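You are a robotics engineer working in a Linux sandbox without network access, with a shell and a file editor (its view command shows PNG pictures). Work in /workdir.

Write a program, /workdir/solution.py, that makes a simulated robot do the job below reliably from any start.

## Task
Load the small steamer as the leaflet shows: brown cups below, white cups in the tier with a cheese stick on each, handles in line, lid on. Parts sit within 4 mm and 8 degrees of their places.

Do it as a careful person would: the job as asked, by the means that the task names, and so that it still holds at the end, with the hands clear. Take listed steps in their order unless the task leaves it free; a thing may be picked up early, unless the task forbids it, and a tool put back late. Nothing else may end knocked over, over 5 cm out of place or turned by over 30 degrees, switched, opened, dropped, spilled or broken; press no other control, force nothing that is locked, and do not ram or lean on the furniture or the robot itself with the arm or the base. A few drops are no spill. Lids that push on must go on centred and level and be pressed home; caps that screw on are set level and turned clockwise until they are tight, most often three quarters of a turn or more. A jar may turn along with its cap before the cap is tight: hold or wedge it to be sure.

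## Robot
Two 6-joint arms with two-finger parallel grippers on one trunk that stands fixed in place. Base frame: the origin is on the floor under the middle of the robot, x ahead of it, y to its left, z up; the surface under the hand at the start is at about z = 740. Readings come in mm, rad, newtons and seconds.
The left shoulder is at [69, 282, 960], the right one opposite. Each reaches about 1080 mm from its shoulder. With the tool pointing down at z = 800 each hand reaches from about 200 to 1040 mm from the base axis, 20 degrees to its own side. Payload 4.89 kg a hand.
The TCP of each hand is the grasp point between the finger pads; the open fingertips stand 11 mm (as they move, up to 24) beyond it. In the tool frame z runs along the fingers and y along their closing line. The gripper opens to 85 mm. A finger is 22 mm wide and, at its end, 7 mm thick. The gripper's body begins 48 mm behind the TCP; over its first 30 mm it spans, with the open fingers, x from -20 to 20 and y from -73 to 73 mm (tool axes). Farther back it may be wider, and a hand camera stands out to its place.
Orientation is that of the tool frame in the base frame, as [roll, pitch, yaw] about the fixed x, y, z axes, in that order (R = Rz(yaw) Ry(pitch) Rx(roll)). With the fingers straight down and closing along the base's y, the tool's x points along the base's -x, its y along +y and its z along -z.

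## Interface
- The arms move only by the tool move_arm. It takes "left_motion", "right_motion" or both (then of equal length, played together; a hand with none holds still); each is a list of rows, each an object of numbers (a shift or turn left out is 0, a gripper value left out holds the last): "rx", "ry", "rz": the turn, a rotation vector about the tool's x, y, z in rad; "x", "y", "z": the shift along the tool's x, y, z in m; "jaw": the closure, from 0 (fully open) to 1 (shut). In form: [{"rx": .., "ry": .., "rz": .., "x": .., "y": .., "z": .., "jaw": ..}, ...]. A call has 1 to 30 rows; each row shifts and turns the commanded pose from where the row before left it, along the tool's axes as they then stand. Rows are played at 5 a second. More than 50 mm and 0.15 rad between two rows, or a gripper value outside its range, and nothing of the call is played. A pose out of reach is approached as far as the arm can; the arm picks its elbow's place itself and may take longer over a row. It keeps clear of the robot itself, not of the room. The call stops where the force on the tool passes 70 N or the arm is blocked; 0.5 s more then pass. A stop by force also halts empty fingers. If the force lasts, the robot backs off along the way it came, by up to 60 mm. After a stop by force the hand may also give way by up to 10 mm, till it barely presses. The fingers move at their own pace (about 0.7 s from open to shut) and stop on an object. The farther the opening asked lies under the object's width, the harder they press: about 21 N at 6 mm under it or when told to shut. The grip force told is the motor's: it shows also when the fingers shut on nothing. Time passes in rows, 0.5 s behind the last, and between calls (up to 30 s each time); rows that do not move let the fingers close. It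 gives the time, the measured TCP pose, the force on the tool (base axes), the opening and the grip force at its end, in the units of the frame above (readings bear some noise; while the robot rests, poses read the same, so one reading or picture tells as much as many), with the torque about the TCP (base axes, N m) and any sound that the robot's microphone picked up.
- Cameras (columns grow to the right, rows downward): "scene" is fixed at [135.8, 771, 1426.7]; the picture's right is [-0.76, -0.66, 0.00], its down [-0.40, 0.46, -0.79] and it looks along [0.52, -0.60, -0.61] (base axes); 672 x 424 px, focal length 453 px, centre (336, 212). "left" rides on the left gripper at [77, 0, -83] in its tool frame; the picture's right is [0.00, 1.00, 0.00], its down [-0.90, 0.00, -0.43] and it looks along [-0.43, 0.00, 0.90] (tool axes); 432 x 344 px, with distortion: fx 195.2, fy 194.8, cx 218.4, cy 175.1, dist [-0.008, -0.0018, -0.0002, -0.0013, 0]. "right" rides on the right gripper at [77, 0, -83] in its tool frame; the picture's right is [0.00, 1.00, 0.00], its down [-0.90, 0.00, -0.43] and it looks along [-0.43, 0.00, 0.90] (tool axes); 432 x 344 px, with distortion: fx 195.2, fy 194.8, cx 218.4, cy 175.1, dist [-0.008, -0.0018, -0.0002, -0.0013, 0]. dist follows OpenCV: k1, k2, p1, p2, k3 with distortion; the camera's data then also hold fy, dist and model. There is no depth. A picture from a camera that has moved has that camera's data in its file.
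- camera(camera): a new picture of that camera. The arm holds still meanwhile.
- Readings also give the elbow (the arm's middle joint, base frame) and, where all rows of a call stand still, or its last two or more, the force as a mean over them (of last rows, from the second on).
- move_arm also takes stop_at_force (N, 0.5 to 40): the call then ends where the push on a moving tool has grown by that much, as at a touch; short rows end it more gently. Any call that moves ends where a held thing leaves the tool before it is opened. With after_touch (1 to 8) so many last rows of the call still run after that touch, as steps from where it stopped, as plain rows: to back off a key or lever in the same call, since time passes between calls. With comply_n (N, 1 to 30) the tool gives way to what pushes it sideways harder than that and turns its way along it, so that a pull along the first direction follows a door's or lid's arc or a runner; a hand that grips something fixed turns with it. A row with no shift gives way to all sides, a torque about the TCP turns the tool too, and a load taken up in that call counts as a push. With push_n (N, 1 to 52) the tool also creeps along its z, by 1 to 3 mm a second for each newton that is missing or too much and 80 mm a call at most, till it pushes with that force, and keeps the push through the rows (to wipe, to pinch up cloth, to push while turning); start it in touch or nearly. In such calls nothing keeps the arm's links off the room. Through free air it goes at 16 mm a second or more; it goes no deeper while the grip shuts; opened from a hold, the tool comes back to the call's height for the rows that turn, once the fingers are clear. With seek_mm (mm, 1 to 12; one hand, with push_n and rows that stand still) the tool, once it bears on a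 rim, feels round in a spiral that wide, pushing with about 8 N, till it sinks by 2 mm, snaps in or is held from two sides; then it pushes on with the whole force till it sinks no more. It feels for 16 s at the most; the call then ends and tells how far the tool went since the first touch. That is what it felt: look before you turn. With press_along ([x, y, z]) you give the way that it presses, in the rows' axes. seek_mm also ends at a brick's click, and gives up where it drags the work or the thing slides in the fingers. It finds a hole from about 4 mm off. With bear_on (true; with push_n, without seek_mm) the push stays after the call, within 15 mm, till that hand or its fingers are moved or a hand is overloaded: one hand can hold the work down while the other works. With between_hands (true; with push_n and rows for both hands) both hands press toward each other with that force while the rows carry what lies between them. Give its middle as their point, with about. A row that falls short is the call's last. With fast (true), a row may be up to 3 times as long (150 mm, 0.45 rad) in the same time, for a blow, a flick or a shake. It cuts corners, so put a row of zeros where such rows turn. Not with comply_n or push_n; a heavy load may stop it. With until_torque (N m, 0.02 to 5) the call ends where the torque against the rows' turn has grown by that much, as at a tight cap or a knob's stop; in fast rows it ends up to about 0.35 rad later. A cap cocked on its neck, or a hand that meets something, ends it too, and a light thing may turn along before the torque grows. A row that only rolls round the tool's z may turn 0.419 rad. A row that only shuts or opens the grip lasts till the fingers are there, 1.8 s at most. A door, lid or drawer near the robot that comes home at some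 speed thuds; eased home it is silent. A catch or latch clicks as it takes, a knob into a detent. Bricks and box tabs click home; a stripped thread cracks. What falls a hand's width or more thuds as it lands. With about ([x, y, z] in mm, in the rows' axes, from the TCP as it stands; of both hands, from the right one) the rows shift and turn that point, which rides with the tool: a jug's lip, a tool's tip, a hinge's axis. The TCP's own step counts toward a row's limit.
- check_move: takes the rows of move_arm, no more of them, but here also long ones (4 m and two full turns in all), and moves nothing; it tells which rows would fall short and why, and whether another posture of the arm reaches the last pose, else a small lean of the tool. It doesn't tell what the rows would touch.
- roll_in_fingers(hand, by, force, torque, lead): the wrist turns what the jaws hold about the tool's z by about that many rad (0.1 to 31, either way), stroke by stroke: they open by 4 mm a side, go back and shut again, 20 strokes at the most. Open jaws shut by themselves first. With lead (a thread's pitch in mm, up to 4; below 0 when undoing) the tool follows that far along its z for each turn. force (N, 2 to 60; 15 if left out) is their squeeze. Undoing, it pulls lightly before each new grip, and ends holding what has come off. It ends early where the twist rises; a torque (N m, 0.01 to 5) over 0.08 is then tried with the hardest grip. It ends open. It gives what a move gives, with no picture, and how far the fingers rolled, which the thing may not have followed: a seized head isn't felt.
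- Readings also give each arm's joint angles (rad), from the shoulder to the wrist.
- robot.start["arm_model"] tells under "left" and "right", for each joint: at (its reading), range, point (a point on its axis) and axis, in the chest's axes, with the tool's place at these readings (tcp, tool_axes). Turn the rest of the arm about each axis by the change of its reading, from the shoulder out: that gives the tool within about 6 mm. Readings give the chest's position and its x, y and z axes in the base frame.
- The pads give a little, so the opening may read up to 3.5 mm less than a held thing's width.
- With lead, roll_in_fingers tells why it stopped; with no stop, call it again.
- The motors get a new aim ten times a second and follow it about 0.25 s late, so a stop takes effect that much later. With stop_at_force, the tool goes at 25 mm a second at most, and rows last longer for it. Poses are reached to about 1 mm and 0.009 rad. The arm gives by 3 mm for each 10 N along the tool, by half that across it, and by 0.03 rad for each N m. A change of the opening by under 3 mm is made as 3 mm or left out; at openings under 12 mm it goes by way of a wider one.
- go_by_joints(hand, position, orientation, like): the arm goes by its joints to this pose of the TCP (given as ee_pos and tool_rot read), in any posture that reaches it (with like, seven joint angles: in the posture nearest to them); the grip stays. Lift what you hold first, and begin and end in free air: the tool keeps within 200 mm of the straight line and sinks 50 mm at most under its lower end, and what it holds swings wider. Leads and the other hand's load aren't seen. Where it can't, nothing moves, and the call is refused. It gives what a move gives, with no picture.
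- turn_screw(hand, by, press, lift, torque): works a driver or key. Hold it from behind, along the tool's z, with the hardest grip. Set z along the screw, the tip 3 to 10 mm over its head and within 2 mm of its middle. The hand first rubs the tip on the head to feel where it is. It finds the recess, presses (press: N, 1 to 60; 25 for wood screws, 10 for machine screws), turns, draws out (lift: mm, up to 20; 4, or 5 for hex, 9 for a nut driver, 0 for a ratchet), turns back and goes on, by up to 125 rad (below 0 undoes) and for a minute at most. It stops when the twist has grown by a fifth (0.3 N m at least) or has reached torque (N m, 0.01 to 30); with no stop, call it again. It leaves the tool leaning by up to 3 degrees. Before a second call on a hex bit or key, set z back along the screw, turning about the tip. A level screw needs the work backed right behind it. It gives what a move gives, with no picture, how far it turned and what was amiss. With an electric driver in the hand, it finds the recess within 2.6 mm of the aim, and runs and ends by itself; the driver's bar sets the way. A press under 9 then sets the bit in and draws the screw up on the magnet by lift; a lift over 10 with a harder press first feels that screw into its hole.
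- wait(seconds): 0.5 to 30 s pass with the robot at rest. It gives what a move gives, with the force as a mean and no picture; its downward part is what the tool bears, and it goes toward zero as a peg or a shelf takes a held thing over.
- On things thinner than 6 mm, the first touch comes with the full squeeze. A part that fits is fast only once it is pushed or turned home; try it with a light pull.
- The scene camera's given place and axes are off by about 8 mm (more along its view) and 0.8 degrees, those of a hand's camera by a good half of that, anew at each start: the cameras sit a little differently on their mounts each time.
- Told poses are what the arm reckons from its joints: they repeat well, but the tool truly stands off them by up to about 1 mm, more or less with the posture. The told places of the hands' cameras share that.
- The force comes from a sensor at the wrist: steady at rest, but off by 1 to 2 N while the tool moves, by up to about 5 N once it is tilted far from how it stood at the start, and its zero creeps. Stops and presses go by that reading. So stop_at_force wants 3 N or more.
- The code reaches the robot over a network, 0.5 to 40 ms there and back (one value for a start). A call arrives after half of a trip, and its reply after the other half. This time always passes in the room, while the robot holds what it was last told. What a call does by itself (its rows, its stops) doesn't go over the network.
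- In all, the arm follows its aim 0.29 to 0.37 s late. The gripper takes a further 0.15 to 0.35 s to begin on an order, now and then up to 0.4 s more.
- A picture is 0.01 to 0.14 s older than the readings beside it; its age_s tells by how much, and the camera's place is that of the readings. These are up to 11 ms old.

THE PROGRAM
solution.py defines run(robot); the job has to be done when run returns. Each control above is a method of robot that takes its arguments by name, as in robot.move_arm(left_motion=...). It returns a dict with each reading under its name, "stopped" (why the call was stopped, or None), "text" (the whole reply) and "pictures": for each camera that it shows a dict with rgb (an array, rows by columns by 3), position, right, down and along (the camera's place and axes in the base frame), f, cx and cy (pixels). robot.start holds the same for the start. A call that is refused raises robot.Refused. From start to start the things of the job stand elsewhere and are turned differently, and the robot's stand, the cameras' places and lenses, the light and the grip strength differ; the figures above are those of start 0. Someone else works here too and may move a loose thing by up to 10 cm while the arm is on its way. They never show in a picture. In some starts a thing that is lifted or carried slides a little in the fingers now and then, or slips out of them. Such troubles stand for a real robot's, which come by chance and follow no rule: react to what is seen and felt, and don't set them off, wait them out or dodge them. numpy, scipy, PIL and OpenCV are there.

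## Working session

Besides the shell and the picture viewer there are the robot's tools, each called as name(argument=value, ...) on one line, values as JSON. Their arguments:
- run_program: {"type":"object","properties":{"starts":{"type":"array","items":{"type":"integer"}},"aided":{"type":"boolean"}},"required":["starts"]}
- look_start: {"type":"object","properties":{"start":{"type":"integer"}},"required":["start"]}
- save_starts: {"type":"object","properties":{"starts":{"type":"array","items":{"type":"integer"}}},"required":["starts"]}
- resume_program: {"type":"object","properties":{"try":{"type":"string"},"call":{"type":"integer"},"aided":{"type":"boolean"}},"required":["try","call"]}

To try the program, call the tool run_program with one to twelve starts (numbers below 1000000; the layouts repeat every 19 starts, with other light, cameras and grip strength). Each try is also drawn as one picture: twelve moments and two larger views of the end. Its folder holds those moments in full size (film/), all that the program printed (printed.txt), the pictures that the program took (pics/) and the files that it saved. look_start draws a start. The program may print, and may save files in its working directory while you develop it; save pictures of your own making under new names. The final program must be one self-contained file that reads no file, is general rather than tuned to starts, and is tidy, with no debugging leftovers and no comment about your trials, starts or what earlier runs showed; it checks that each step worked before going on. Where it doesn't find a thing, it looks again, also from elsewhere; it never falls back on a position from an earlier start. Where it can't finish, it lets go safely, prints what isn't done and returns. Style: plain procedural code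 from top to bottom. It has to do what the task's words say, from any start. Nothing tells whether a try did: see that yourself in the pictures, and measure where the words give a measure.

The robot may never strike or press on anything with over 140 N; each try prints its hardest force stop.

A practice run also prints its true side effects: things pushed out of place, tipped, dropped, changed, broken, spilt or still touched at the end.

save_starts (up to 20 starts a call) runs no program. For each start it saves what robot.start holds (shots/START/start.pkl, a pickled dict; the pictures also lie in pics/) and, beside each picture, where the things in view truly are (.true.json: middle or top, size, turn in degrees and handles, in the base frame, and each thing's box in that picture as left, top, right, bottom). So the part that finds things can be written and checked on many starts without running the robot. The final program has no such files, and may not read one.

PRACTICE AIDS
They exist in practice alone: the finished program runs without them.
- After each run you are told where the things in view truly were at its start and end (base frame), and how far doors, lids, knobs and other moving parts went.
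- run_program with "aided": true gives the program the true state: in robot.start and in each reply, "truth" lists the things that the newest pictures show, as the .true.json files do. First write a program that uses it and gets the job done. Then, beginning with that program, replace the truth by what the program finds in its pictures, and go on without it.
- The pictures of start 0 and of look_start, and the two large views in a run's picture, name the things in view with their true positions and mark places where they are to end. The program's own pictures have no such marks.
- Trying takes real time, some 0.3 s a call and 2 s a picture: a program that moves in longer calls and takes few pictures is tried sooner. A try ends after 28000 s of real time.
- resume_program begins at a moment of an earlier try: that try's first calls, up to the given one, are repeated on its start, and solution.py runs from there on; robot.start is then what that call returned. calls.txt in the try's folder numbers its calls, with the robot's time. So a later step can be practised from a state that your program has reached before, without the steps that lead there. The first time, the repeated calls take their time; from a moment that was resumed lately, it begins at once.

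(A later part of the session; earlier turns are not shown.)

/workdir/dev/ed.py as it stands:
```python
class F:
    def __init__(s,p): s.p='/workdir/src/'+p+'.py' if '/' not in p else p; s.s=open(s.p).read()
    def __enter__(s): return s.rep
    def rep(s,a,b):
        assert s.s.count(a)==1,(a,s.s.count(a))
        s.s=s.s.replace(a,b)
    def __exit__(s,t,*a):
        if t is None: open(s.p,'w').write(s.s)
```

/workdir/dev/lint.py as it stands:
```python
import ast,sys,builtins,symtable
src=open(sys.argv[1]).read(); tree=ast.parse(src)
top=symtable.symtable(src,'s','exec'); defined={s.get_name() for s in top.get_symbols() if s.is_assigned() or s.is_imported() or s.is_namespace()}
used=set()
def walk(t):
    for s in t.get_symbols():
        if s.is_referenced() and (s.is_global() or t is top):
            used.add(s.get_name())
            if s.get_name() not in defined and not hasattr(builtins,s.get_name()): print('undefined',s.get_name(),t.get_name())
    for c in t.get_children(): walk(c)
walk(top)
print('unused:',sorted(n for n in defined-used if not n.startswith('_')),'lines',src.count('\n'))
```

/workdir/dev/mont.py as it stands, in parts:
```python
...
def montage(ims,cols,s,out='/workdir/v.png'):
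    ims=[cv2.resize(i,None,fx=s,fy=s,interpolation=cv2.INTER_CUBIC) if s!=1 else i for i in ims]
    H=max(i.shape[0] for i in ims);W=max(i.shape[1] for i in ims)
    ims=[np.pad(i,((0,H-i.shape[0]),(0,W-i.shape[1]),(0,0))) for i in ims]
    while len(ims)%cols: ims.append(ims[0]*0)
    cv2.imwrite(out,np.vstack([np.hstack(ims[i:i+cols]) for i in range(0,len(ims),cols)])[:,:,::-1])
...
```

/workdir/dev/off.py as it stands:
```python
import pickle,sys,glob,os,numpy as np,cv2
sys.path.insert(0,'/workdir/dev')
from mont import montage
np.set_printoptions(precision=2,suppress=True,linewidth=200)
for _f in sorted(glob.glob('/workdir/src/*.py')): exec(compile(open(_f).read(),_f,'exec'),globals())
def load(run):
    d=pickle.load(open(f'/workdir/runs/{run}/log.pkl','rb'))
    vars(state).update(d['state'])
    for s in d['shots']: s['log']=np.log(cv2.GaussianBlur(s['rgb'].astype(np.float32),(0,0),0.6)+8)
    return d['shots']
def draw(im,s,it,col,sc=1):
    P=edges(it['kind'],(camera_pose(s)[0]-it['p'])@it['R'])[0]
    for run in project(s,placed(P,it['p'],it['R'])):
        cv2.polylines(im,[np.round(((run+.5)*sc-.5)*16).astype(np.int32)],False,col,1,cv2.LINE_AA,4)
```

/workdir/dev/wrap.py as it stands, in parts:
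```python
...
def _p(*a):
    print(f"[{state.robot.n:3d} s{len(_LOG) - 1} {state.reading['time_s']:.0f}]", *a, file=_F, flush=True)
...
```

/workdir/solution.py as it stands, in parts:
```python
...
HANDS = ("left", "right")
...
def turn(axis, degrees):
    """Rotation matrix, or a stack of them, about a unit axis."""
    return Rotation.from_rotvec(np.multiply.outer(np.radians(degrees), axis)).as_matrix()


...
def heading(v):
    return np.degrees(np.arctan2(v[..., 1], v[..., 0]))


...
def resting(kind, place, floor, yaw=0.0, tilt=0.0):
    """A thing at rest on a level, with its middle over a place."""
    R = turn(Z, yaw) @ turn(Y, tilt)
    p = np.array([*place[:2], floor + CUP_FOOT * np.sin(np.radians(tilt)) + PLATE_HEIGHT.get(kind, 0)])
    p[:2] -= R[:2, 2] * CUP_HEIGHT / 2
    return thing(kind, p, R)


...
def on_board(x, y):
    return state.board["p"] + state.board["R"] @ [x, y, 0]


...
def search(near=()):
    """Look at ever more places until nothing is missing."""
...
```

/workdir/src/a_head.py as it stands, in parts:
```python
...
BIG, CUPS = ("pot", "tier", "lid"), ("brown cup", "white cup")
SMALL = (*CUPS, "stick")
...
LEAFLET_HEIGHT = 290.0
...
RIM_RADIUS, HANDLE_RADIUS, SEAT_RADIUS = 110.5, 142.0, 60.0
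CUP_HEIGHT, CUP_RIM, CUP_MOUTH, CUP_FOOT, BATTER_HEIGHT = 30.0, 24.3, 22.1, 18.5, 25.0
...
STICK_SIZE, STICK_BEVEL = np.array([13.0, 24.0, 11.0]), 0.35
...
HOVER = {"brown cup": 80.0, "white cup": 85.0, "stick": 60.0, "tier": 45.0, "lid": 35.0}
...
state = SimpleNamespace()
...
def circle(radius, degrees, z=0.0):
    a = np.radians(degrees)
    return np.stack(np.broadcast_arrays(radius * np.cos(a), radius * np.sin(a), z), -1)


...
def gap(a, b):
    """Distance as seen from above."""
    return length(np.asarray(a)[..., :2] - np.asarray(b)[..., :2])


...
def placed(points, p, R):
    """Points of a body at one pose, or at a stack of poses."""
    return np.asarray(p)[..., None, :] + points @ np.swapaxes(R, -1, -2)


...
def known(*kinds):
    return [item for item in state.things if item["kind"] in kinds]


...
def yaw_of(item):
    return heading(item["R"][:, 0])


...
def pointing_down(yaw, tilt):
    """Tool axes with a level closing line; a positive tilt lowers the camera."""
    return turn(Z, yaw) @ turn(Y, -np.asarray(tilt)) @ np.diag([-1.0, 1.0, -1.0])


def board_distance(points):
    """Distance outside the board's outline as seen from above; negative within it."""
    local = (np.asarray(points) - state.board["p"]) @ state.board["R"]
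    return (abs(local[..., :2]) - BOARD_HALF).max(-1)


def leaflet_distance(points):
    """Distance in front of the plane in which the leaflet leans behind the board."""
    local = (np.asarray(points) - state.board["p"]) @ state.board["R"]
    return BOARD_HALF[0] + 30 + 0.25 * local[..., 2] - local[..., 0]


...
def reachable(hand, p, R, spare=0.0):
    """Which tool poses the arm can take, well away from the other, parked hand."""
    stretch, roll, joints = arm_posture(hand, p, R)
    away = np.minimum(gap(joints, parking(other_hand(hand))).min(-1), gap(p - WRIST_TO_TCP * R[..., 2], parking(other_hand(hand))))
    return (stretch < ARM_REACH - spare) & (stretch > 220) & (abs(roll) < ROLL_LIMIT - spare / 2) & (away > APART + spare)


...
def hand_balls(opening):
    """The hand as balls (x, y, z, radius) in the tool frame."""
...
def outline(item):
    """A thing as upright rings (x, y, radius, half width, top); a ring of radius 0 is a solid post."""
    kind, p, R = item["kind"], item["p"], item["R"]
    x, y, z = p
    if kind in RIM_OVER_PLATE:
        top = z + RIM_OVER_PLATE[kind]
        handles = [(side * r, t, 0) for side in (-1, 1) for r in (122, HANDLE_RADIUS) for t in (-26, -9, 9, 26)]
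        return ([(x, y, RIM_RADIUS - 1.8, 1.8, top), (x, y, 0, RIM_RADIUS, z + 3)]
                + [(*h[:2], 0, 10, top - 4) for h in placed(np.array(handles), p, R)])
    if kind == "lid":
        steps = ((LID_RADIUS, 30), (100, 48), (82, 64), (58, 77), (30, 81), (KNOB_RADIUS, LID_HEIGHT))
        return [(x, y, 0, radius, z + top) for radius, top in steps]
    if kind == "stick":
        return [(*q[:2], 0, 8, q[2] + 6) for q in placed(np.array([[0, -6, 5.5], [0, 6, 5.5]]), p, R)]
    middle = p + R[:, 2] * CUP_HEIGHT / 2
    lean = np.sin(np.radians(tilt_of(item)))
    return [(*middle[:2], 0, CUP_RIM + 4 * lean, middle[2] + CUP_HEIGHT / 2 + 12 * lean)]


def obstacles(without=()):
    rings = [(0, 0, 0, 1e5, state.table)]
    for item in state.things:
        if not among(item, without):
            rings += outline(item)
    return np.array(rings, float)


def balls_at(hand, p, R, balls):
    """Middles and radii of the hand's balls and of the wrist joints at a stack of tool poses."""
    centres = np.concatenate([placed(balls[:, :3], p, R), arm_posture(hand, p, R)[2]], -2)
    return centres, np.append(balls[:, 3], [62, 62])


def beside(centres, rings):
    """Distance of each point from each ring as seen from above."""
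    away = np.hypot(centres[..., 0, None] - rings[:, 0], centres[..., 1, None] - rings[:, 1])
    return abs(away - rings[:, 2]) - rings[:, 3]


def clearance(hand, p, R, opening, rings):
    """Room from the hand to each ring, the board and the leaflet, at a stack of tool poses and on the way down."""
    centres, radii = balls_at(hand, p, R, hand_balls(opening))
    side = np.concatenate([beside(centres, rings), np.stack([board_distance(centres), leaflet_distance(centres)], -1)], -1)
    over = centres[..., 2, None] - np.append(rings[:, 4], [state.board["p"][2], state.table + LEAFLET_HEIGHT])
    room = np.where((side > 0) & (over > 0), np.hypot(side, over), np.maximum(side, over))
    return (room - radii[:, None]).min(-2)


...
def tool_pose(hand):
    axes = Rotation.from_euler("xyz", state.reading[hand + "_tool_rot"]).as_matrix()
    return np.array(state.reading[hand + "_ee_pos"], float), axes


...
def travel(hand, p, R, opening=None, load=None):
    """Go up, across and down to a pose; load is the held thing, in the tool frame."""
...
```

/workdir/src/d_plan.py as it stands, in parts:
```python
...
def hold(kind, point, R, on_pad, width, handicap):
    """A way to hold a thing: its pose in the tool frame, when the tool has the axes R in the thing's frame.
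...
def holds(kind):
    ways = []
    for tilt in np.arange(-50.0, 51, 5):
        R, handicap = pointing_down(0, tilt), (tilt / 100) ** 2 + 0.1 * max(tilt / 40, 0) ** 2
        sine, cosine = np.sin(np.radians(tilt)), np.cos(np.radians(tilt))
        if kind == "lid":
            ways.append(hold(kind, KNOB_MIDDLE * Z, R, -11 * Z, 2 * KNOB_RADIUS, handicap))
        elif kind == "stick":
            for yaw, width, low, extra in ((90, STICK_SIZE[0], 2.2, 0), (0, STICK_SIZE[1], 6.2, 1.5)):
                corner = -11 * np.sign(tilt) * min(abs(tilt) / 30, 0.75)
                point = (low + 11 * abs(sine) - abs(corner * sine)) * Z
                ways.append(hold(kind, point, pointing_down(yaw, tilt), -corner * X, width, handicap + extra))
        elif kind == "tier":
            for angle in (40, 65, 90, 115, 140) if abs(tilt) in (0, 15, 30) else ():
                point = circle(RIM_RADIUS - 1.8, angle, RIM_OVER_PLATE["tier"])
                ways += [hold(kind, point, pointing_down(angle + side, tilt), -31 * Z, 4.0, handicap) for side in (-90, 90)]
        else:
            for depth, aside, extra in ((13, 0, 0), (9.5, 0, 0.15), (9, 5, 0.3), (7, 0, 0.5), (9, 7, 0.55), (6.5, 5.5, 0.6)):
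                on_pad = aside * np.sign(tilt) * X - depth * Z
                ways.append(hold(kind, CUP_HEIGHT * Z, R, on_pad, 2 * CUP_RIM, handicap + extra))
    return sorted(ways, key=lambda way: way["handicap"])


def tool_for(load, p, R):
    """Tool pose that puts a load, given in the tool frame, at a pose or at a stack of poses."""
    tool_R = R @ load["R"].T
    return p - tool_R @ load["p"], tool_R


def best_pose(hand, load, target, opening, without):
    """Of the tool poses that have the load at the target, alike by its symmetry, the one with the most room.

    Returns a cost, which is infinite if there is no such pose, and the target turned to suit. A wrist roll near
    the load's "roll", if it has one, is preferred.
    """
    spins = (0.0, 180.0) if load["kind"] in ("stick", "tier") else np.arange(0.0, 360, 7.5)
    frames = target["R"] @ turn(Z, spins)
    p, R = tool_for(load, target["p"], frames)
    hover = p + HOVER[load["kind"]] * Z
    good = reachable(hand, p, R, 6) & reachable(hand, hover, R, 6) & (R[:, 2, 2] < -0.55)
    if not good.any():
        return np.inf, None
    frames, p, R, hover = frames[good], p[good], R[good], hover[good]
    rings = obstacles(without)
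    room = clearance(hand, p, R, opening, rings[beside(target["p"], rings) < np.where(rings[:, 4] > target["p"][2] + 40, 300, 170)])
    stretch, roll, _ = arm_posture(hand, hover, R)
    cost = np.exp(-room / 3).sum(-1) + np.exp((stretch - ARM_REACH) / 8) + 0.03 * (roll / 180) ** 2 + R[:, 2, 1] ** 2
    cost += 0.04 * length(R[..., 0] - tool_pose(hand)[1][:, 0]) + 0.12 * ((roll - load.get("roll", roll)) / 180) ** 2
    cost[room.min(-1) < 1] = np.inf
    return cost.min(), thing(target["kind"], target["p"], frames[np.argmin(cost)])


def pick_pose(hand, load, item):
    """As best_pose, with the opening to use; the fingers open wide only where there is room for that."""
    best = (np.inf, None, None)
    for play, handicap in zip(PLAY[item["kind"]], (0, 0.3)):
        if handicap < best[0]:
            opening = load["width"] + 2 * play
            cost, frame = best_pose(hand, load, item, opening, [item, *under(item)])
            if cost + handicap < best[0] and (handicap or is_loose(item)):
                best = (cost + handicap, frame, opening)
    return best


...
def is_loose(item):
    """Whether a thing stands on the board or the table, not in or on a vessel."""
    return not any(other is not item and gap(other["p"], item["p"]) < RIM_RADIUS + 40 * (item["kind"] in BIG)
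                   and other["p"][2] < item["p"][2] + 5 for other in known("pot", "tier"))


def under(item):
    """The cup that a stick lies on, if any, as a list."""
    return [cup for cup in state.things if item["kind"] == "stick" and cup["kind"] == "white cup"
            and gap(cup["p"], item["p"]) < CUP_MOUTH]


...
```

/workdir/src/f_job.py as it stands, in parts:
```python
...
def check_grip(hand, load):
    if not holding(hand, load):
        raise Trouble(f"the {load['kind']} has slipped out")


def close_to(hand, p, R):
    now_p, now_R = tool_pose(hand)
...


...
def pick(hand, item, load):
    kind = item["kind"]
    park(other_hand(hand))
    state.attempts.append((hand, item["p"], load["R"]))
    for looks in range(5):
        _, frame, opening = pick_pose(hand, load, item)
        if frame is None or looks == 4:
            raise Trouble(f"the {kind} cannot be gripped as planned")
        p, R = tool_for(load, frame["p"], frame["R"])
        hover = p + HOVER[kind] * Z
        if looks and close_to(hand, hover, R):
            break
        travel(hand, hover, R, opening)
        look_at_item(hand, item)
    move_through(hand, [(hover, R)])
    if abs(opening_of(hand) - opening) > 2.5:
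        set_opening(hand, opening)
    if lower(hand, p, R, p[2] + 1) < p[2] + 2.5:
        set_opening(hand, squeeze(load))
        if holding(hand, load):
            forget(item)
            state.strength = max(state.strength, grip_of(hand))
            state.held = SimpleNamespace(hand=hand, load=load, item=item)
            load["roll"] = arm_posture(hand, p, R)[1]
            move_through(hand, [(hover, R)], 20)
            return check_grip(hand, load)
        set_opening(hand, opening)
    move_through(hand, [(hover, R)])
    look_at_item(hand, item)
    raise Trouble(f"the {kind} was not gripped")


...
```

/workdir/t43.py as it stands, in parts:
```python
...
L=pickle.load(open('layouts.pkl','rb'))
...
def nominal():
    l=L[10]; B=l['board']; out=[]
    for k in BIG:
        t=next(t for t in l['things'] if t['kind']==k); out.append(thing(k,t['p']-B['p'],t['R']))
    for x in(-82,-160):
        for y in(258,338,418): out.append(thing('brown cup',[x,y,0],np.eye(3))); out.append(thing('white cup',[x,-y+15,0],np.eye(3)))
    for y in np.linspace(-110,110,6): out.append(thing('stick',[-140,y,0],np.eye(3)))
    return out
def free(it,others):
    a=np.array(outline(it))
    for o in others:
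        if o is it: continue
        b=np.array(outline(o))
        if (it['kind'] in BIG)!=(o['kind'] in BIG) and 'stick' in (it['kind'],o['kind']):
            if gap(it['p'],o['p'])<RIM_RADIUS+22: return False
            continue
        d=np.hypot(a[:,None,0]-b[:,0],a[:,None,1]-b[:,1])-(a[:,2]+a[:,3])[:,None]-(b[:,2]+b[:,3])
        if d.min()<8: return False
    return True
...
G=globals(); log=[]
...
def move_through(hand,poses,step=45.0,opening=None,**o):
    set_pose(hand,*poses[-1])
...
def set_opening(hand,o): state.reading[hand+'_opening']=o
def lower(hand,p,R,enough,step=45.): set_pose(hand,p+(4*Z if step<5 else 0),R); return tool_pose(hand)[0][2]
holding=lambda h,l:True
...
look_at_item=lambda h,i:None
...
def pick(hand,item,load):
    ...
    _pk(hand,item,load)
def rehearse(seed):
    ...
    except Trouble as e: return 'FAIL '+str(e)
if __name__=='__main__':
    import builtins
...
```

```bash
cd /workdir && cat > t44.py <<'E'
exec(open('/workdir/t43.py').read().split("if __name__")[0])
import itertools
for a,b in [('stick','stick'),('stick','pot'),('stick','tier'),('stick','lid'),('stick','brown cup'),('stick','white cup'),('brown cup','brown cup'),('white cup','white cup'),('brown cup','pot'),('white cup','pot'),('brown cup','tier'),('white cup','lid'),('pot','lid')]:
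    d=[min(gap(x['p'],y['p']) for x in l['things'] for y in l['things'] if x is not y and x['kind']==a and y['kind']==b) for l in L.values()]
    print(a,b,np.sort(d).round()[:12])
for k in SMALL+BIG:
    P=np.array([t['p']-l['board']['p'] for l in L.values() for t in l['things'] if t['kind']==k]); print(k,P.min(0),P.max(0))
ims=[]
for seed in map(int,sys.argv[1:]):
    G['print']=lambda m:log.append(m)
    _rec=recover
    def recover(): raise KeyboardInterrupt
    try: rehearse(seed)
    except KeyboardInterrupt: pass
    im=np.full((230,400,3),255,np.uint8); B=state.board
    f=lambda p:(int(200-(p[1]-B['p'][1])*0.42),int(110-(p[0]-B['p'][0])*0.42))
    cv2.polylines(im,[np.array([f(B['p']+B['R']@[a*198.5,b*460,0]) for a,b in((1,1),(1,-1),(-1,-1),(-1,1))])],True,(150,150,150))
    for t in state.things:
        c={'pot':(0,0,0),'tier':(0,0,255),'lid':(120,120,120),'brown cup':(150,60,0),'white cup':(0,170,200),'stick':(230,180,0)}[t['kind']]
        if t['kind']=='stick': cv2.line(im,f(t['p']+t['R'][:,1]*10),f(t['p']-t['R'][:,1]*10),c,4)
        else: cv2.circle(im,f(t['p']),int((110 if t['kind'] in BIG else 24)*.42),c,1)
        if t['kind'] in('pot','tier'):
            for sg in(1,-1): cv2.line(im,f(t['p']+t['R']@[sg*142,30,0]),f(t['p']+t['R']@[sg*142,-30,0]),c,4)
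    cv2.putText(im,f"{seed} {[int(gap(s['p'],known('pot')[0]['p'])) for s in known('stick') if is_loose(s)]}",(2,14),0,.5,(0,0,0)); ims.append(im)
montage(ims,4,1)
E
rm -f v.png; python3 t44.py 4 5 11 13 14 15 16 21 47 54 56 58
```

```text
stick stick [38. 41. 45. 46. 46. 47. 49. 49. 49. 50. 50. 50.]
stick pot [145. 145. 145. 146. 147. 151. 158. 161. 165. 167. 168. 172.]
stick tier [220. 239. 244. 245. 251. 254. 255. 256. 266. 269. 277. 278.]
stick lid [148. 162. 187. 193. 199. 224. 225. 226. 232. 235. 247. 253.]
stick brown cup [50. 51. 53. 55. 59. 62. 63. 63. 65. 67. 69. 75.]
stick white cup [52. 56. 57. 57. 58. 59. 60. 60. 61. 62. 65. 65.]
brown cup brown cup [66. 71. 72. 76. 76. 76. 76. 76. 77. 77. 77. 77.]
white cup white cup [65. 67. 70. 71. 72. 74. 76. 76. 76. 77. 77. 78.]
brown cup pot [165. 260. 270. 284. 284. 285. 285. 285. 285. 285. 285. 285.]
white cup pot [160. 185. 196. 228. 229. 230. 231. 238. 243. 243. 250. 261.]
brown cup tier [148. 149. 149. 150. 150. 150. 150. 150. 151. 151. 151. 151.]
white cup lid [149. 150. 150. 150. 150. 151. 151. 153. 160. 161. 164. 167.]
pot lid [269. 289. 292. 292. 296. 299. 303. 303. 304. 304. 305. 305.]
brown cup [-195.67   -1.09    0.  ] [-73.65 429.03   0.  ]
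white cup [-215.12 -430.85    0.  ] [-37.51 -17.93   6.27]
stick [-226.25 -348.9   -12.  ] [-22.01 198.25   0.  ]
pot [ 37.32 -52.44  69.59] [155.54  10.49  69.6 ]
tier [ 59.6  311.26   3.6 ] [ 73.85 316.24   3.6 ]
lid [  64.71 -323.2     0.  ] [ 157.84 -263.35    0.  ]
```

View /workdir/v.png

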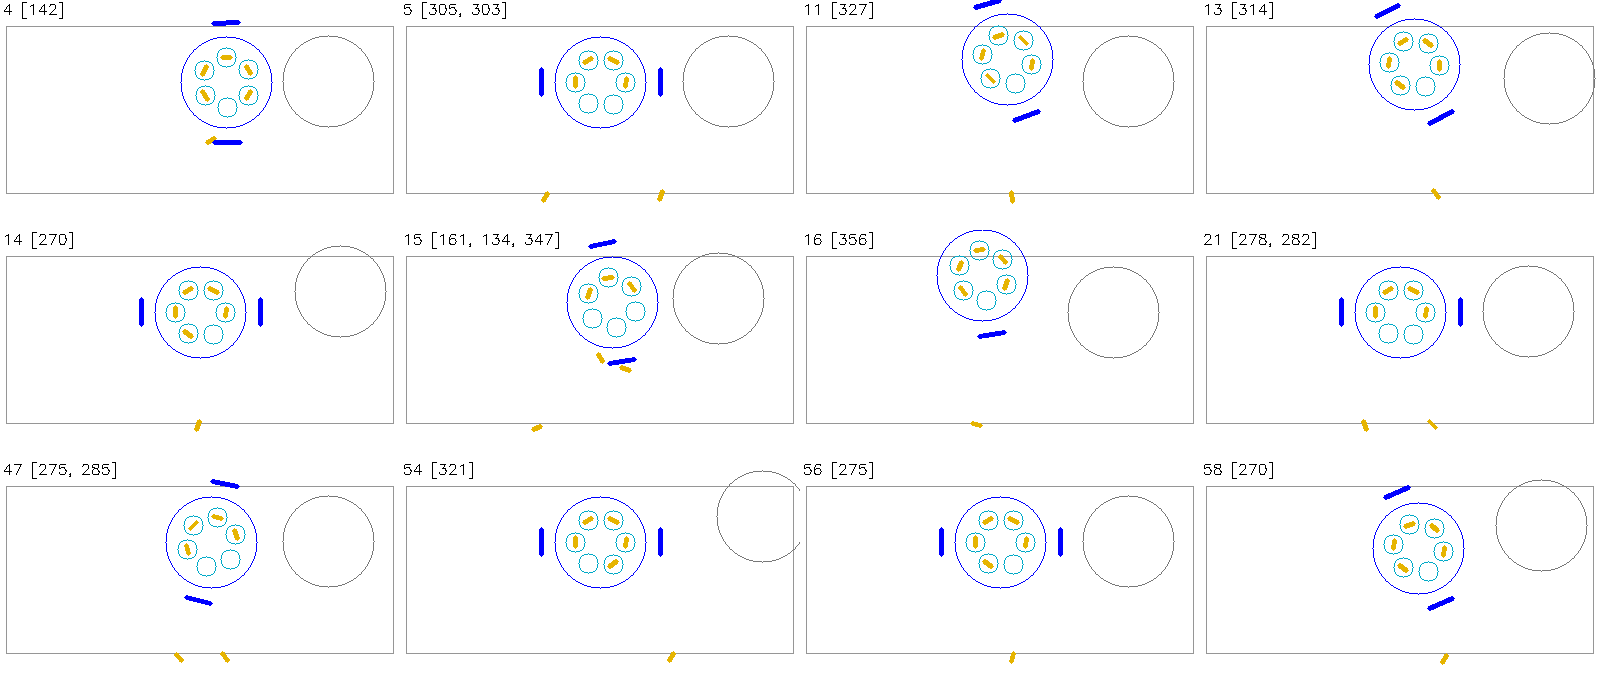

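```bash
cd /workdir && for r in runs/01[2-9]_* runs/02[0-2]_*; do grep -h "slipped\|not gripped\|did not go\|not where" $r/trace.txt 2>/dev/null | sed "s|^|$(basename $r) |" | head -5; done | cut -c1-110; cat > t45.py <<'E'
import pickle,numpy as np
L=pickle.load(open('layouts.pkl','rb'))
for k in ('stick','white cup','brown cup'):
    x=np.array([t['p'][0]-l['board']['p'][0] for l in L.values() for t in l['things'] if t['kind']==k]); print(k,np.sort(x).round()[:22])
E
python3 t45.py
```

```text
012_start0 [413 s86 758] TROUBLE the tier is not where it was
012_start0 [427 s92 787] TROUBLE the tier is not where it was
012_start0 [439 s98 799] TROUBLE the tier is not where it was
012_start0 [451 s104 811] TROUBLE the tier is not where it was
012_start0 [463 s110 822] TROUBLE the tier is not where it was
012_start1 [261 s63 548] TROUBLE the white cup is not where it was
012_start2 [205 s45 437] TROUBLE the white cup did not go down into its place
012_start2 [268 s57 558] TROUBLE the tier is not where it was
012_start2 [283 s60 594] TROUBLE the white cup did not go down into its place
012_start2 [311 s66 647] TROUBLE the tier is not where it was
012_start2 [338 s72 702] TROUBLE the tier is not where it was
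015_start0 [225 s50 435] TROUBLE the white cup was not gripped
015_start0 [236 s53 460] TROUBLE the white cup is not where it was
015_start1 [267 s56 533] TROUBLE the white cup was not gripped
015_start1 [275 s59 548] TROUBLE the white cup is not where it was
015_start2 [236 s51 480] TROUBLE the white cup was not gripped
015_start2 [333 s70 663] TROUBLE the stick is not where it was
016_start2 [306 s64 644] TROUBLE the stick did not go down into its place
016_start2 [321 s67 676] TROUBLE the stick did not go down into its place
016_start2 [336 s70 711] TROUBLE the stick did not go down into its place
016_start2 [351 s73 747] TROUBLE the stick did not go down into its place
016_start2 [366 s76 781] TROUBLE the stick did not go down into its place
016_start5 [269 s57 537] TROUBLE the white cup was not gripped
016_start5 [279 s60 560] TROUBLE the white cup is not where it was
016_start5 [313 s67 630] TROUBLE the stick was not gripped
016_start6 [185 s42 402] TROUBLE the white cup was not gripped
016_start6 [193 s45 413] TROUBLE the white cup is not where it was
016_start6 [412 s85 835] TROUBLE the stick is not where it was
016_start6 [453 s103 932] TROUBLE the tier is not where it was
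016_start6 [495 s121 1038] TROUBLE the tier is not where it was
017_start7 [248 s54 500] TROUBLE the white cup has slipped out
017_start8 [ 52 s20 129] TROUBLE the brown cup was not gripped
017_start8 [279 s62 573] TROUBLE the white cup is not where it was
017_start8 [293 s66 622] TROUBLE the white cup is not where it was
017_start8 [307 s70 670] TROUBLE the white cup is not where it was
017_start8 [321 s74 719] TROUBLE the white cup is not where it was
018_start11 [264 s56 526] TROUBLE the white cup has slipped out
018_start7 [ 86 s25 193] TROUBLE the brown cup is not where it was
018_start9 [ 53 s19 135] TROUBLE the brown cup is not where it was
019_start12 [ 85 s25 180] TROUBLE the brown cup is not where it was
019_start14 [ 66 s21 155] TROUBLE the brown cup has slipped out
019_start14 [197 s46 421] TROUBLE the white cup has slipped out
019_start14 [317 s68 660] TROUBLE the stick has slipped out
019_start15 [ 73 s22 176] TROUBLE the brown cup was not gripped
019_start15 [345 s71 712] TROUBLE the stick has slipped out
020_start13 [302 s64 585] TROUBLE the stick was not gripped
020_start16 [419 s84 835] TROUBLE the lid did not go down into its place
020_start17 [359 s72 729] TROUBLE the stick has slipped out
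020_start17 [370 s77 741] TROUBLE the lid is not where it was
020_start18 [402 s87 764] TROUBLE the stick has slipped out
022_start23 [230 s51 465] TROUBLE the white cup is not where it was
022_start23 [266 s59 603] TROUBLE the white cup was not gripped
022_start23 [319 s70 747] TROUBLE the white cup is not where it was
022_start24 [217 s49 461] TROUBLE the white cup is not where it was
022_start25 [323 s68 668] TROUBLE the stick is not where it was
022_start26 [102 s28 226] TROUBLE the brown cup is not where it was
022_start26 [249 s57 561] TROUBLE the white cup has slipped out
022_start27 [ 54 s20 142] TROUBLE the brown cup is not where it was
022_start28 [ 68 s22 166] TROUBLE the brown cup is not where it was
stick [-226. -199. -196. -195. -193. -192. -192. -192. -189. -187. -187. -186.
 -185. -181. -180. -178. -178. -178. -177. -177. -176. -175.]
white cup [-215. -212. -199. -198. -198. -196. -196. -195. -195. -194. -193. -192.
 -191. -191. -191. -191. -189. -186. -183. -182. -182. -182.]
brown cup [-196. -196. -194. -194. -191. -191. -190. -190. -189. -188. -187. -185.
 -181. -179. -177. -177. -176. -171. -169. -167. -166. -166.]
```

```bash
cd /workdir && for r in 019_start14 019_start15 020_start17 020_start18; do echo == $r; grep -v "meas True" runs/$r/trace.txt | grep -B3 -A6 "stick has slipped" | cut -c1-150; grep -A6 "DONE stick" runs/$r/trace.txt | grep -o "tilt [0-9]*/[0-9.]*" | tr '\n' ' '; done; python3 - <<'E'
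import json,glob
print(json.dumps(json.load(open(glob.glob('/workdir/shots/5/pics/*scene*.true.json')[0]))[-3:])[:1200] if True else '')
E
```

```text
== 019_start14
[313 s68 653]   item [-0.9 -0.7  0. ] stick [617.9 125.2 752. ] [0.97, 1.0] err[-0.1 -0.8  0.5] yaw+0 tilt 0/0 
[316 s68 659]   jaw 11.8 -> 12.9 2.7 N z 779.7 F [0.9, -0.9, 0.4]
[317 s68 659]   STOP row 4 (left hand): the held thing left the t [616.8, 124.6, 840.0] [1.1, -0.5, 0.5] 11.9
[317 s68 660] TROUBLE the stick has slipped out
[317 s68 660] RECOVER
[321 s69 668]   insp lid [ 835.7 -248.4  752. ] 0 err[ 0.7 -0.4  0.5] tilt 0/0 
[323 s70 673]   insp tier [822.2  55.3 871. ] 0 err[-0.8 -0.7  0.4] yaw-0 tilt 0/0 GOAL d[-1.  -0.8  0. ] yaw-0.6
[326 s71 682]   + NEW stick [617.9 124.4 752. ] [0.88, 1.0] err[-0.1 -0.6  0.5] yaw+1 tilt 0/0
[326 s71 682] PICK left stick [ 621.1 -113.   752. ] handicap 0.02 tilt 10 w 13.0
[329 s72 686]   item [-1.3 -0.8  0. ] stick [ 619.8 -113.8  752. ] [0.87, 1.0] err[ 36.8 -35.8   0.5] yaw+74 tilt 0/0 
tilt 0/0 tilt 0/0 tilt 0/0 tilt 0/0 tilt 0/0 tilt 0/0 == 019_start15
[341 s71 705]   item [0.1 1.1 0. ] stick [660.5 169.6 752. ] [0.9, 1.0] err[-0.5  0.6  0.5] yaw-1 tilt 0/0 
[344 s71 711]   jaw 11.8 -> 12.7 43.2 N z 779.1 F [-0.8, 0.3, 0.8]
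[345 s71 711]   STOP row 3 (left hand): the held thing left the t [659.9, 169.7, 839.0] [-0.4, 0.2, 0.2] 11.3
[345 s71 712] TROUBLE the stick has slipped out
[345 s71 712] RECOVER
[349 s72 721]   insp lid [ 878.2 -177.4  752. ] 0 err[-0.8 -0.4  0.5] tilt 0/0 
[351 s73 727]   insp tier [874.7 126.2 871.1] 0 err[-1.3 -0.8  0.5] yaw+0 tilt 0/0 GOAL d[-0.2 -1.   0.3] yaw+0.1
[354 s74 739]   + NEW stick [660.  169.4 752. ] [0.81, 1.0] err[0.  0.4 0.5] yaw-0 tilt 0/0
[354 s74 739] PICK left stick [631.9 234.7 752. ] handicap 0.0 tilt 5 w 13.0
[357 s75 744]   item [ 0.1 -0.4  0. ] stick [632.  234.2 752. ] [0.83, 1.0] err[-28.   65.2   0.5] yaw-27 tilt 0/0 
tilt 0/0 tilt 0/0 tilt 0/0 tilt 0/0 tilt 0/0 tilt 0/0 == 020_start17
[355 s72 721]   item [-0.3  0.6  0. ] stick [ 678.3 -420.7  752. ] [0.72, 1.0] err[ -48.7 -330.7    0.5] yaw-33 tilt 0/0 
[358 s72 727]   jaw 11.4 -> 12.7 3.1 N z 779.4 F [0.0, 0.3, 0.8]
[359 s72 727]   STOP row 3 (right hand): the held thing left the  [677.0, -421.6, 838.5] [0.2, 0.0, 0.9] 11.5
[359 s72 729] TROUBLE the stick has slipped out
[359 s72 729] RECOVER
[362 s73 734]   meas False [0. 0. 0.] err[-1.4 -0.1  0.5] tilt 0/0 [np.float64(0.29), np.float32(1.0)]
[366 s75 738]   meas False [0. 0. 0.] err[-1.3  1.3  0.5] tilt 0/0 [np.float64(0.29), np.float32(1.0)]
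[370 s77 741]   meas False [0. 0. 0.] err[-1.9  1.   0.5] tilt 0/0 [np.float64(0.29), np.float32(1.0)]
[370 s77 741] TROUBLE the lid is not where it was
[370 s77 741] RECOVER
tilt 0/0 tilt 0/0 tilt 0/0 tilt 0/0 tilt 0/0 tilt 0/0 == 020_start18
[398 s87 755]   item [1.1 0.7 0. ] stick [ 635.  -250.5  752. ] [0.83, 1.0] err[-242.  -269.5 -143.5] yaw+61 tilt 0/0 
[401 s87 762]   jaw 11.8 -> 12.9 17.5 N z 779.2 F [-0.1, 0.4, 0.0]
[402 s87 762]   STOP row 4 (left hand): the held thing left the t [635.7, -249.7, 840.0] [-0.5, 0.5, -0.5] 5.3
[402 s87 764] TROUBLE the stick has slipped out
[402 s87 764] RECOVER
[406 s88 775]   insp lid [ 878.2 -227.2  752. ] 0 err[-0.8 -0.2  0.5] tilt 0/0 
[408 s89 781]   insp tier [874.6  78.  870.6] 0 err[-0.4  0.  -0. ] yaw-0 tilt 0/0 GOAL d[-1.2  0.8  0.5] yaw+0.5
[412 s91 787]   + NEW stick [ 633.5 -251.9  752. ] [0.8, 0.69] err[-243.5 -270.9 -143.5] yaw+60 tilt 0/0
[412 s91 787] PICK left stick [ 633.5 -251.9  752. ] handicap 0.02 tilt 10 w 13.0
[416 s92 799]   item [1.6 2.1 0. ] stick [ 635.1 -249.7  752. ] [0.85, 1.0] err[-241.9 -268.7 -143.5] yaw+61 tilt 0/0 
tilt 0/0 tilt 0/0 tilt 0/0 tilt 0/0 tilt 0/0 tilt 0/0 Traceback (most recent call last):
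  File "<stdin>", line 2, in <module>
KeyError: slice(-3, None, None)
```

```bash
cd /workdir && python3 - <<'E'
import sys; sys.path.insert(0,'dev')
from ed import F
with F('a_head') as rep:
    rep('''    """A thing as upright rings (x, y, radius, half width, top); a ring of radius 0 is a solid post."""''',
        '''    """A thing as upright rings (x, y, radius, half width, top, bottom); a ring of radius 0 is a solid post."""''')
    rep('''        return ([(x, y, RIM_RADIUS - 1.8, 1.8, top), (x, y, 0, RIM_RADIUS, z + 3)]
                + [(*h[:2], 0, 10, top - 4) for h in placed(np.array(handles), p, R)])''',
        '''        return ([(x, y, RIM_RADIUS - 1.8, 1.8, top, 0), (x, y, 0, RIM_RADIUS, z + 3, 0)]
                + [(*h[:2], 0, 10, top - 4, top - 22) for h in placed(np.array(handles), p, R)])''')
    rep("[(x, y, 0, radius, z + top) for", "[(x, y, 0, radius, z + top, 0) for")
    rep("[(*q[:2], 0, 8, q[2] + 6) for", "[(*q[:2], 0, 8, q[2] + 6, 0) for")
    rep("middle[2] + CUP_HEIGHT / 2 + 12 * lean)]", "middle[2] + CUP_HEIGHT / 2 + 12 * lean, 0)]")
    rep("rings = [(0, 0, 0, 1e5, state.table)]", "rings = [(0, 0, 0, 1e5, state.table, 0)]")
    rep('''def clearance(hand, p, R, opening, rings):
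    """Room from the hand to each ring, the board and the leaflet, at a stack of tool poses and on the way down."""
    centres, radii = balls_at(hand, p, R, hand_balls(opening))
    side = np.concatenate([beside(centres, rings), np.stack([board_distance(centres), leaflet_distance(centres)], -1)], -1)
    over = centres[..., 2, None] - np.append(rings[:, 4], [state.board["p"][2], state.table + LEAFLET_HEIGHT])
''','''def clearance(hand, p, R, opening, rings, from_above=True):
    """Room from the hand to each ring, the board and the leaflet, at a stack of tool poses and on the way down."""
    centres, radii = balls_at(hand, p, R, hand_balls(opening))
    side = np.dstack([beside(centres, rings), board_distance(centres), leaflet_distance(centres)])
    over = centres[..., 2, None] - np.append(rings[:, 4], [state.board["p"][2], state.table + LEAFLET_HEIGHT])
    if not from_above:
        over = np.maximum(over, np.append(rings[:, 5], [0, 0]) - centres[..., 2, None])
''')
with F('d_plan') as rep:
    rep('''            for yaw, width, low, extra in ((90, STICK_SIZE[0], 2.2, 0), (0, STICK_SIZE[1], 6.2, 1.5)):
                corner = -11 * np.sign(tilt) * min(abs(tilt) / 30, 0.75)
                point = (low + 11 * abs(sine) - abs(corner * sine)) * Z
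                ways.append(hold(kind, point, pointing_down(yaw, tilt), -corner * X, width, handicap + extra))
''','''            corner = 11 * np.clip(tilt / 30, -0.75, 0.75)
            rise = (11 - abs(corner)) * abs(np.sin(np.radians(tilt)))
            for yaw, width, low, extra in ((90, STICK_SIZE[0], 2.2, 0), (0, STICK_SIZE[1], 6.2, 1.5)):
                ways += [hold(kind, (low + rise) * Z, pointing_down(yaw, tilt), (corner + aside) * X, width,
                              handicap + extra + abs(aside) / 12) for aside in ((0,) if tilt else (0, -5, 5, -9, 9))]
''')
    rep('''        sine, cosine = np.sin(np.radians(tilt)), np.cos(np.radians(tilt))
''','')
    rep('''def best_pose(hand, load, target, opening, without):
    """Of the tool poses that have the load at the target, alike by its symmetry, the one with the most room.
''','''def sidestep(item):
    """The level shift that gets a cup or a stick out from under a handle of the pot, if it is near one."""
    pot = known("pot")[0]
    along, across, _ = (item["p"] - pot["p"]) @ pot["R"]
    near = item["kind"] in SMALL and is_loose(item) and abs(along) < HANDLE_RADIUS + 40 and abs(across) < 65
    return near * np.copysign(HANDLE_RADIUS + 55 - abs(along), along) * pot["R"][:, 0]


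def way_in(kind, p, aside):
    """Where the hand waits over a tool position, and from where it goes straight down to it."""
    hover = p + HOVER[kind] * Z + aside
    return hover, p + (CUP_HEIGHT + 4) * Z if aside.any() else hover


def best_pose(hand, load, target, opening, without, aside=0 * X):
    """Of the tool poses that have the load at the target, alike by its symmetry, the one with the most room.
''')
    rep('''    hover = p + HOVER[load["kind"]] * Z
    good = reachable(hand, p, R, 6) & reachable(hand, hover, R, 6) & (R[:, 2, 2] < -0.55)
    if not good.any():
        return np.inf, None
    frames, p, R, hover = frames[good], p[good], R[good], hover[good]
    rings = obstacles(without)
    room = clearance(hand, p, R, opening, rings[beside(target["p"], rings) < np.where(rings[:, 4] > target["p"][2] + 40, 300, 170)])
''','''    hover, entry = way_in(load["kind"], p, aside)
    good = reachable(hand, p, R, 6) & reachable(hand, hover, R, 6) & (R[:, 2, 2] < -0.55)
    if not good.any():
        return np.inf, None
    frames, p, R, hover, entry = frames[good], p[good], R[good], hover[good], entry[good]
    rings = obstacles(without)
    rings = rings[beside(target["p"], rings) < np.where(rings[:, 4] > target["p"][2] + 40, 300, 170)]
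    stages = [(p, False), (entry, False), ((entry + hover) / 2, False), (hover, True)] if aside.any() else [(p, True)]
    room = np.min([clearance(hand, at, R, opening, rings, from_above) for at, from_above in stages], 0)
''')
    rep('''opening, [item, *under(item)])
''','''opening, [item, *under(item)], sidestep(item))
''')
with F('f_job') as rep:
    rep('''        hover = p + HOVER[kind] * Z
        if looks and close_to(hand, hover, R):
            break
        travel(hand, hover, R, opening)
        look_at_item(hand, item)
    move_through(hand, [(hover, R)])
''','''        hover, entry = way_in(kind, p, sidestep(item))
        if looks and close_to(hand, hover, R):
            break
        travel(hand, hover, R, opening)
        look_at_item(hand, item)
    move_through(hand, [(hover, R), (entry, R)])
''')
    rep('''            move_through(hand, [(hover, R)], 20)
            return check_grip(hand, load)
        set_opening(hand, opening)
    move_through(hand, [(hover, R)])
''','''            if move_through(hand, [(entry, R), (hover, R)], 20):
                move_through(hand, [(hover, R)], 20)
            return check_grip(hand, load)
        set_opening(hand, opening)
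    move_through(hand, [(entry, R), (hover, R)])
''')
with F('/workdir/t43.py') as rep:
    rep('''    a=np.array(outline(it))
''','''    a=np.array(outline(it))
    if it['kind']=='stick' and it['p'][0]<-198.5 and (it['p'][0]+abs(it['R'][0,0])*6.5+abs(it['R'][0,1])*12)>-199: return False
    for o in others:
        ks=[it['kind'],o['kind']]; need={2:38,1:50,0:65}[ks.count('stick')]
        if any(k in BIG for k in ks): need=143 if 'stick' in ks else 148
        if gap(it['p'],o['p'])<need: return False
''')
    rep('''        if (it['kind'] in BIG)!=(o['kind'] in BIG) and 'stick' in (it['kind'],o['kind']):
            if gap(it['p'],o['p'])<RIM_RADIUS+22: return False
            continue
''','''        if (it['kind'] in BIG)!=(o['kind'] in BIG): continue
''')
E
(OMP_NUM_THREADS=1 timeout 560 python3 t43.py 0 50 > o1 2>&1 &) ; OMP_NUM_THREADS=1 timeout 560 python3 t43.py 50 100 > o2 2>&1; sleep 5; cat o1 o2 | grep -c ok; cat o1 o2 | grep -v "ok.*\[\]$" | grep -v "ok.*\['lengthwise'\]$"| cut -c1-200; tail -qn1 o1 o2
```

```text
97
0 ok [760.  30.] [842.  -4.] 35 ['regrasp white cup', 'lengthwise']
21 FAIL placing the stick keeps failing [710.  80.] [776.  78.] 40 ['lengthwise', 'regrasp stick', 'Trouble: no stick can be gripped.']
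58 FAIL placing the stick keeps failing [860. 130.] [912.  85.] 30 ['regrasp stick', 'Trouble: no stick can be gripped.']
76 ok [760. -20.] [908. -15.] 10 ['lengthwise', 'regrasp stick']
87 ok [810. 130.] [876. 128.] 10 ['Trouble: the left hand has no way to [757.  28. 840.].', 'lengthwise']
48 ok [760. -20.] [826. -22.] 10 []
99 ok [710.  80.] [863. 122.] 10 ['lengthwise']
```

```bash
cd /workdir && python3 - <<'E'
import sys; sys.path.insert(0,'dev')
from ed import F
with F('f_job') as rep:
    rep('''            if move_through(hand, [(entry, R), (hover, R)], 20):
                move_through(hand, [(hover, R)], 20)
''','''            move_through(hand, [(entry, R), (hover, R)], 20)
            if not holding(hand, load):
                move_through(hand, [(hover, R)])
''')
E
cat > t46.py <<'E'
exec(open('/workdir/t43.py').read().split("if __name__")[0])
G['print']=lambda m:log.append(m)
import builtins
def recover(): raise KeyboardInterrupt
for seed in map(int,sys.argv[1:]):
    try: rehearse(seed)
    except KeyboardInterrupt: pass
    pot=known('pot')[0]
    builtins.print(seed,log,'pot',pot['p'],yaw_of(pot).round(),'lid',known('lid')[0]['p'],state.board['p'])
    for s in known('stick'):
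        if is_loose(s): builtins.print('  ',s['p'],(s['p']-pot['p'])@pot['R'],yaw_of(s).round(),board_distance(s['p']).round(1))
    if state.held: builtins.print(state.held.load,tool_pose(state.held.hand))
E
python3 t46.py 21 58 87
```

```text
21 ['lengthwise', 'regrasp stick', 'Trouble: no stick can be gripped.'] pot [776.22  78.1  821.6 ] 90.0 lid [ 778.87 -225.1   752.  ] [710.  80. 752.]
   [497.32 -58.93 740.  ] [-137.69  278.58  -81.6 ] 138.0 14.2
58 ['regrasp stick', 'Trouble: no stick can be gripped.'] pot [912.17  85.05 821.6 ] 22.0 lid [ 971.61 -222.16  752.  ] [860. 130. 752.]
   [648.85  87.72 740.  ] [-243.9   99.3  -81.6] -152.0 12.6
87 ['Trouble: the left hand has no way to [757.  28. 840.].'] pot [876.22 128.1  821.6 ] 90.0 lid [ 917.08 -152.36  752.  ] [810. 130. 752.]
   [756.42  32.46 752.  ] [-95.92 119.57 -69.6 ] -168.0 -144.9
```

```bash
cd /workdir && sed -i 's/(0, -5, 5, -9, 9))\]/(0, -5, 5, -9, 9, -12, 12))]/' src/d_plan.py && python3 t43.py x 21 58 | cut -c1-150; cat > dev/scen.py <<'E'

# ======== staged scenarios (development only) ========
def _stage(kind, fake, drop=0.0):
    real = [it for it in known(kind) if not it.get('staged')]
    best = (np.inf,)
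    for way in holds(kind):
        if way['handicap'] > best[0]: break
        for hand in HANDS:
            c, frame, opening = pick_pose(hand, way, fake)
            if frame is None: continue
            for it in real:
                t = c + way['handicap'] + pick_pose(hand, way, it)[0]
                if t < best[0]: best = (t, hand, dict(way), it, opening)
    if len(best) == 1: return _p('STAGE impossible', kind)
    _, hand, load, it, opening = best
    pick(hand, it, load)
    _, frame, opening = pick_pose(hand, load, fake)
    p, R = tool_for(load, frame['p'], frame['R'])
    hover, entry = way_in(kind, p, sidestep(fake))
    travel(hand, hover, R, load=load)
    move_through(hand, [(entry, R)])
    lower(hand, p + (drop - 1) * Z, R, p[2] + drop + 2)
    set_opening(hand, opening)
    state.held = None
    move_through(hand, [(entry, R), (hover, R)], 20)
    state.things.append(dict(fake, range=300.0, staged=1))
    _p('STAGED', kind, fake['p'])
_ts2 = take_stock
def take_stock():
    _ts2()
    pot = known('pot')[0]; top = state.board['p'][2]
    front = pot['R'] if pot['R'][0, 0] < 0 else pot['R'] @ turn(Z, 180)
    yaw = heading(front[:, 0])
    if gap(pot['p'], on_board(150, 0)) < 40:
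        _stage('brown cup', resting('brown cup', pot['p'] + front @ [160, 5, 0], top))
        _stage('stick', resting('stick', on_board(-213, 60), state.table, 40))
    else:
        _stage('stick', resting('stick', pot['p'] + front @ [143, -20, 0], top, yaw + 70))
        _stage('stick', resting('stick', pot['p'] + front @ [143, 25, 0], top, yaw + 10))
    state.things = [it for it in state.things if not it.get('staged')]
    search()
E
cat src/*.py dev/wrap.py dev/scen.py > solution.py && python3 dev/lint.py solution.py
```

```text
21 FAIL placing the stick keeps failing [710.  80.] [776.  78.] 45 ['lengthwise', 'regrasp stick', 'Trouble: no stick can be gripped.']
58 ok [860. 130.] [912.  85.] 10 ['lengthwise']
unused: [] lines 1751
```

run_program(starts=[22,24], aided=true)

```text
start 22: the program ran to its end; ended at 1044 s after 495 calls; force stops 0; side effects: none; picture: runs/023_start22/film.png
truly, at the start (base frame, mm): small steamer pot middle [865.0, -72.0, 814.0], turned 177.0 degrees; small steamer tier middle [779.0, 293.0, 785.0], turned -68.0 degrees; small steamer lid middle [779.0, -327.0, 806.0], turned -90.0 degrees; brown batter cup middle [551.0, 223.0, 767.0], turned -90.0 degrees; white batter cup middle [554.0, -219.0, 767.0], turned -27.0 degrees; cheese stick middle [544.0, 33.0, 757.0], turned -114.0 degrees; brown batter cup middle [515.0, 91.0, 767.0], turned 15.0 degrees; white batter cup middle [529.0, -341.0, 767.0], turned -68.0 degrees; cheese stick middle [610.0, 70.0, 757.0], turned -163.0 degrees; brown batter cup middle [551.0, 383.0, 767.0], turned -90.0 degrees; white batter cup middle [553.0, -446.0, 767.0], turned 95.0 degrees; cheese stick middle [610.0, 1.0, 757.0], turned 169.0 degrees; brown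 batter cup middle [629.0, 223.0, 767.0], turned -90.0 degrees; white batter cup middle [532.0, -92.0, 767.0], turned -26.0 degrees; cheese stick middle [611.0, -92.0, 757.0], turned 77.0 degrees; brown batter cup middle [575.0, 303.0, 767.0], turned 111.0 degrees
truly, at the end (base frame, mm): small steamer pot middle [865.0, -72.0, 814.0], turned 177.0 degrees; small steamer tier middle [864.0, -73.0, 900.0], turned -4.0 degrees; small steamer lid middle [864.0, -73.0, 978.0], turned -79.0 degrees; brown batter cup middle [892.0, -125.0, 837.0], turned 170.0 degrees; white batter cup middle [831.0, -123.0, 886.0], turned -70.0 degrees; cheese stick middle [805.0, -70.0, 901.0], turned -3.0 degrees; white batter cup middle [891.0, -127.0, 886.0], turned -11.0 degrees; cheese stick middle [838.0, -21.0, 901.0], turned -64.0 degrees; white batter cup middle [897.0, -22.0, 886.0], turned 151.0 degrees; cheese stick middle [891.0, -126.0, 901.0], turned 117.0 degrees; white batter cup middle [924.0, -76.0, 886.0], turned -24.0 degrees; cheese stick middle [899.0, -24.0, 901.0], turned 57.0 degrees; white batter cup middle [804.0, -69.0, 886.0], turned -72.0 degrees; cheese stick middle [830.0, -122.0, 901.0], turned -123.0 degrees; white batter cup middle [838.0, -20.0, 886.0], turned -87.0 degrees; cheese stick middle [923.0, -75.0, 901.0], turned -4.0 degrees
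Trouble: the white cup did not go down into its place.
cpu 147.9

start 24: the program ran to its end; ended at 955 s after 462 calls; force stops 0; side effects: none; picture: runs/023_start24/film.png
truly, at the start (base frame, mm): small steamer pot middle [747.0, -11.0, 814.0], turned -180.0 degrees; small steamer tier middle [779.0, 293.0, 785.0], turned -68.0 degrees; small steamer lid middle [839.0, -285.0, 806.0], turned 171.0 degrees; brown batter cup middle [549.0, 190.0, 767.0], turned 42.0 degrees; white batter cup middle [517.0, -333.0, 767.0], turned 61.0 degrees; cheese stick middle [573.0, 103.0, 757.0], turned -86.0 degrees; brown batter cup middle [521.0, 290.0, 767.0], turned 130.0 degrees; white batter cup middle [594.0, -181.0, 767.0], turned 156.0 degrees; cheese stick middle [573.0, 53.0, 757.0], turned -96.0 degrees; brown batter cup middle [544.0, 379.0, 767.0], turned -40.0 degrees; white batter cup middle [529.0, -421.0, 767.0], turned 44.0 degrees; cheese stick middle [561.0, -102.0, 757.0], turned -13.0 degrees; brown batter cup middle [629.0, 223.0, 767.0], turned -90.0 degrees; white batter cup middle [649.0, -279.0, 767.0], turned 174.0 degrees; cheese stick middle [484.0, 91.0, 745.0], turned -88.0 degrees; brown batter cup middle [629.0, 303.0, 767.0], turned -90.0 degrees
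truly, at the end (base frame, mm): small steamer pot middle [747.0, -11.0, 814.0], turned -180.0 degrees; small steamer tier middle [747.0, -10.0, 900.0], turned -180.0 degrees; small steamer lid middle [747.0, -11.0, 978.0], turned 172.0 degrees; purple puto pack middle [696.0, -735.0, 762.0], turned 3.0 degrees
Trouble: the brown cup is not where it was.
cpu 125.8
```

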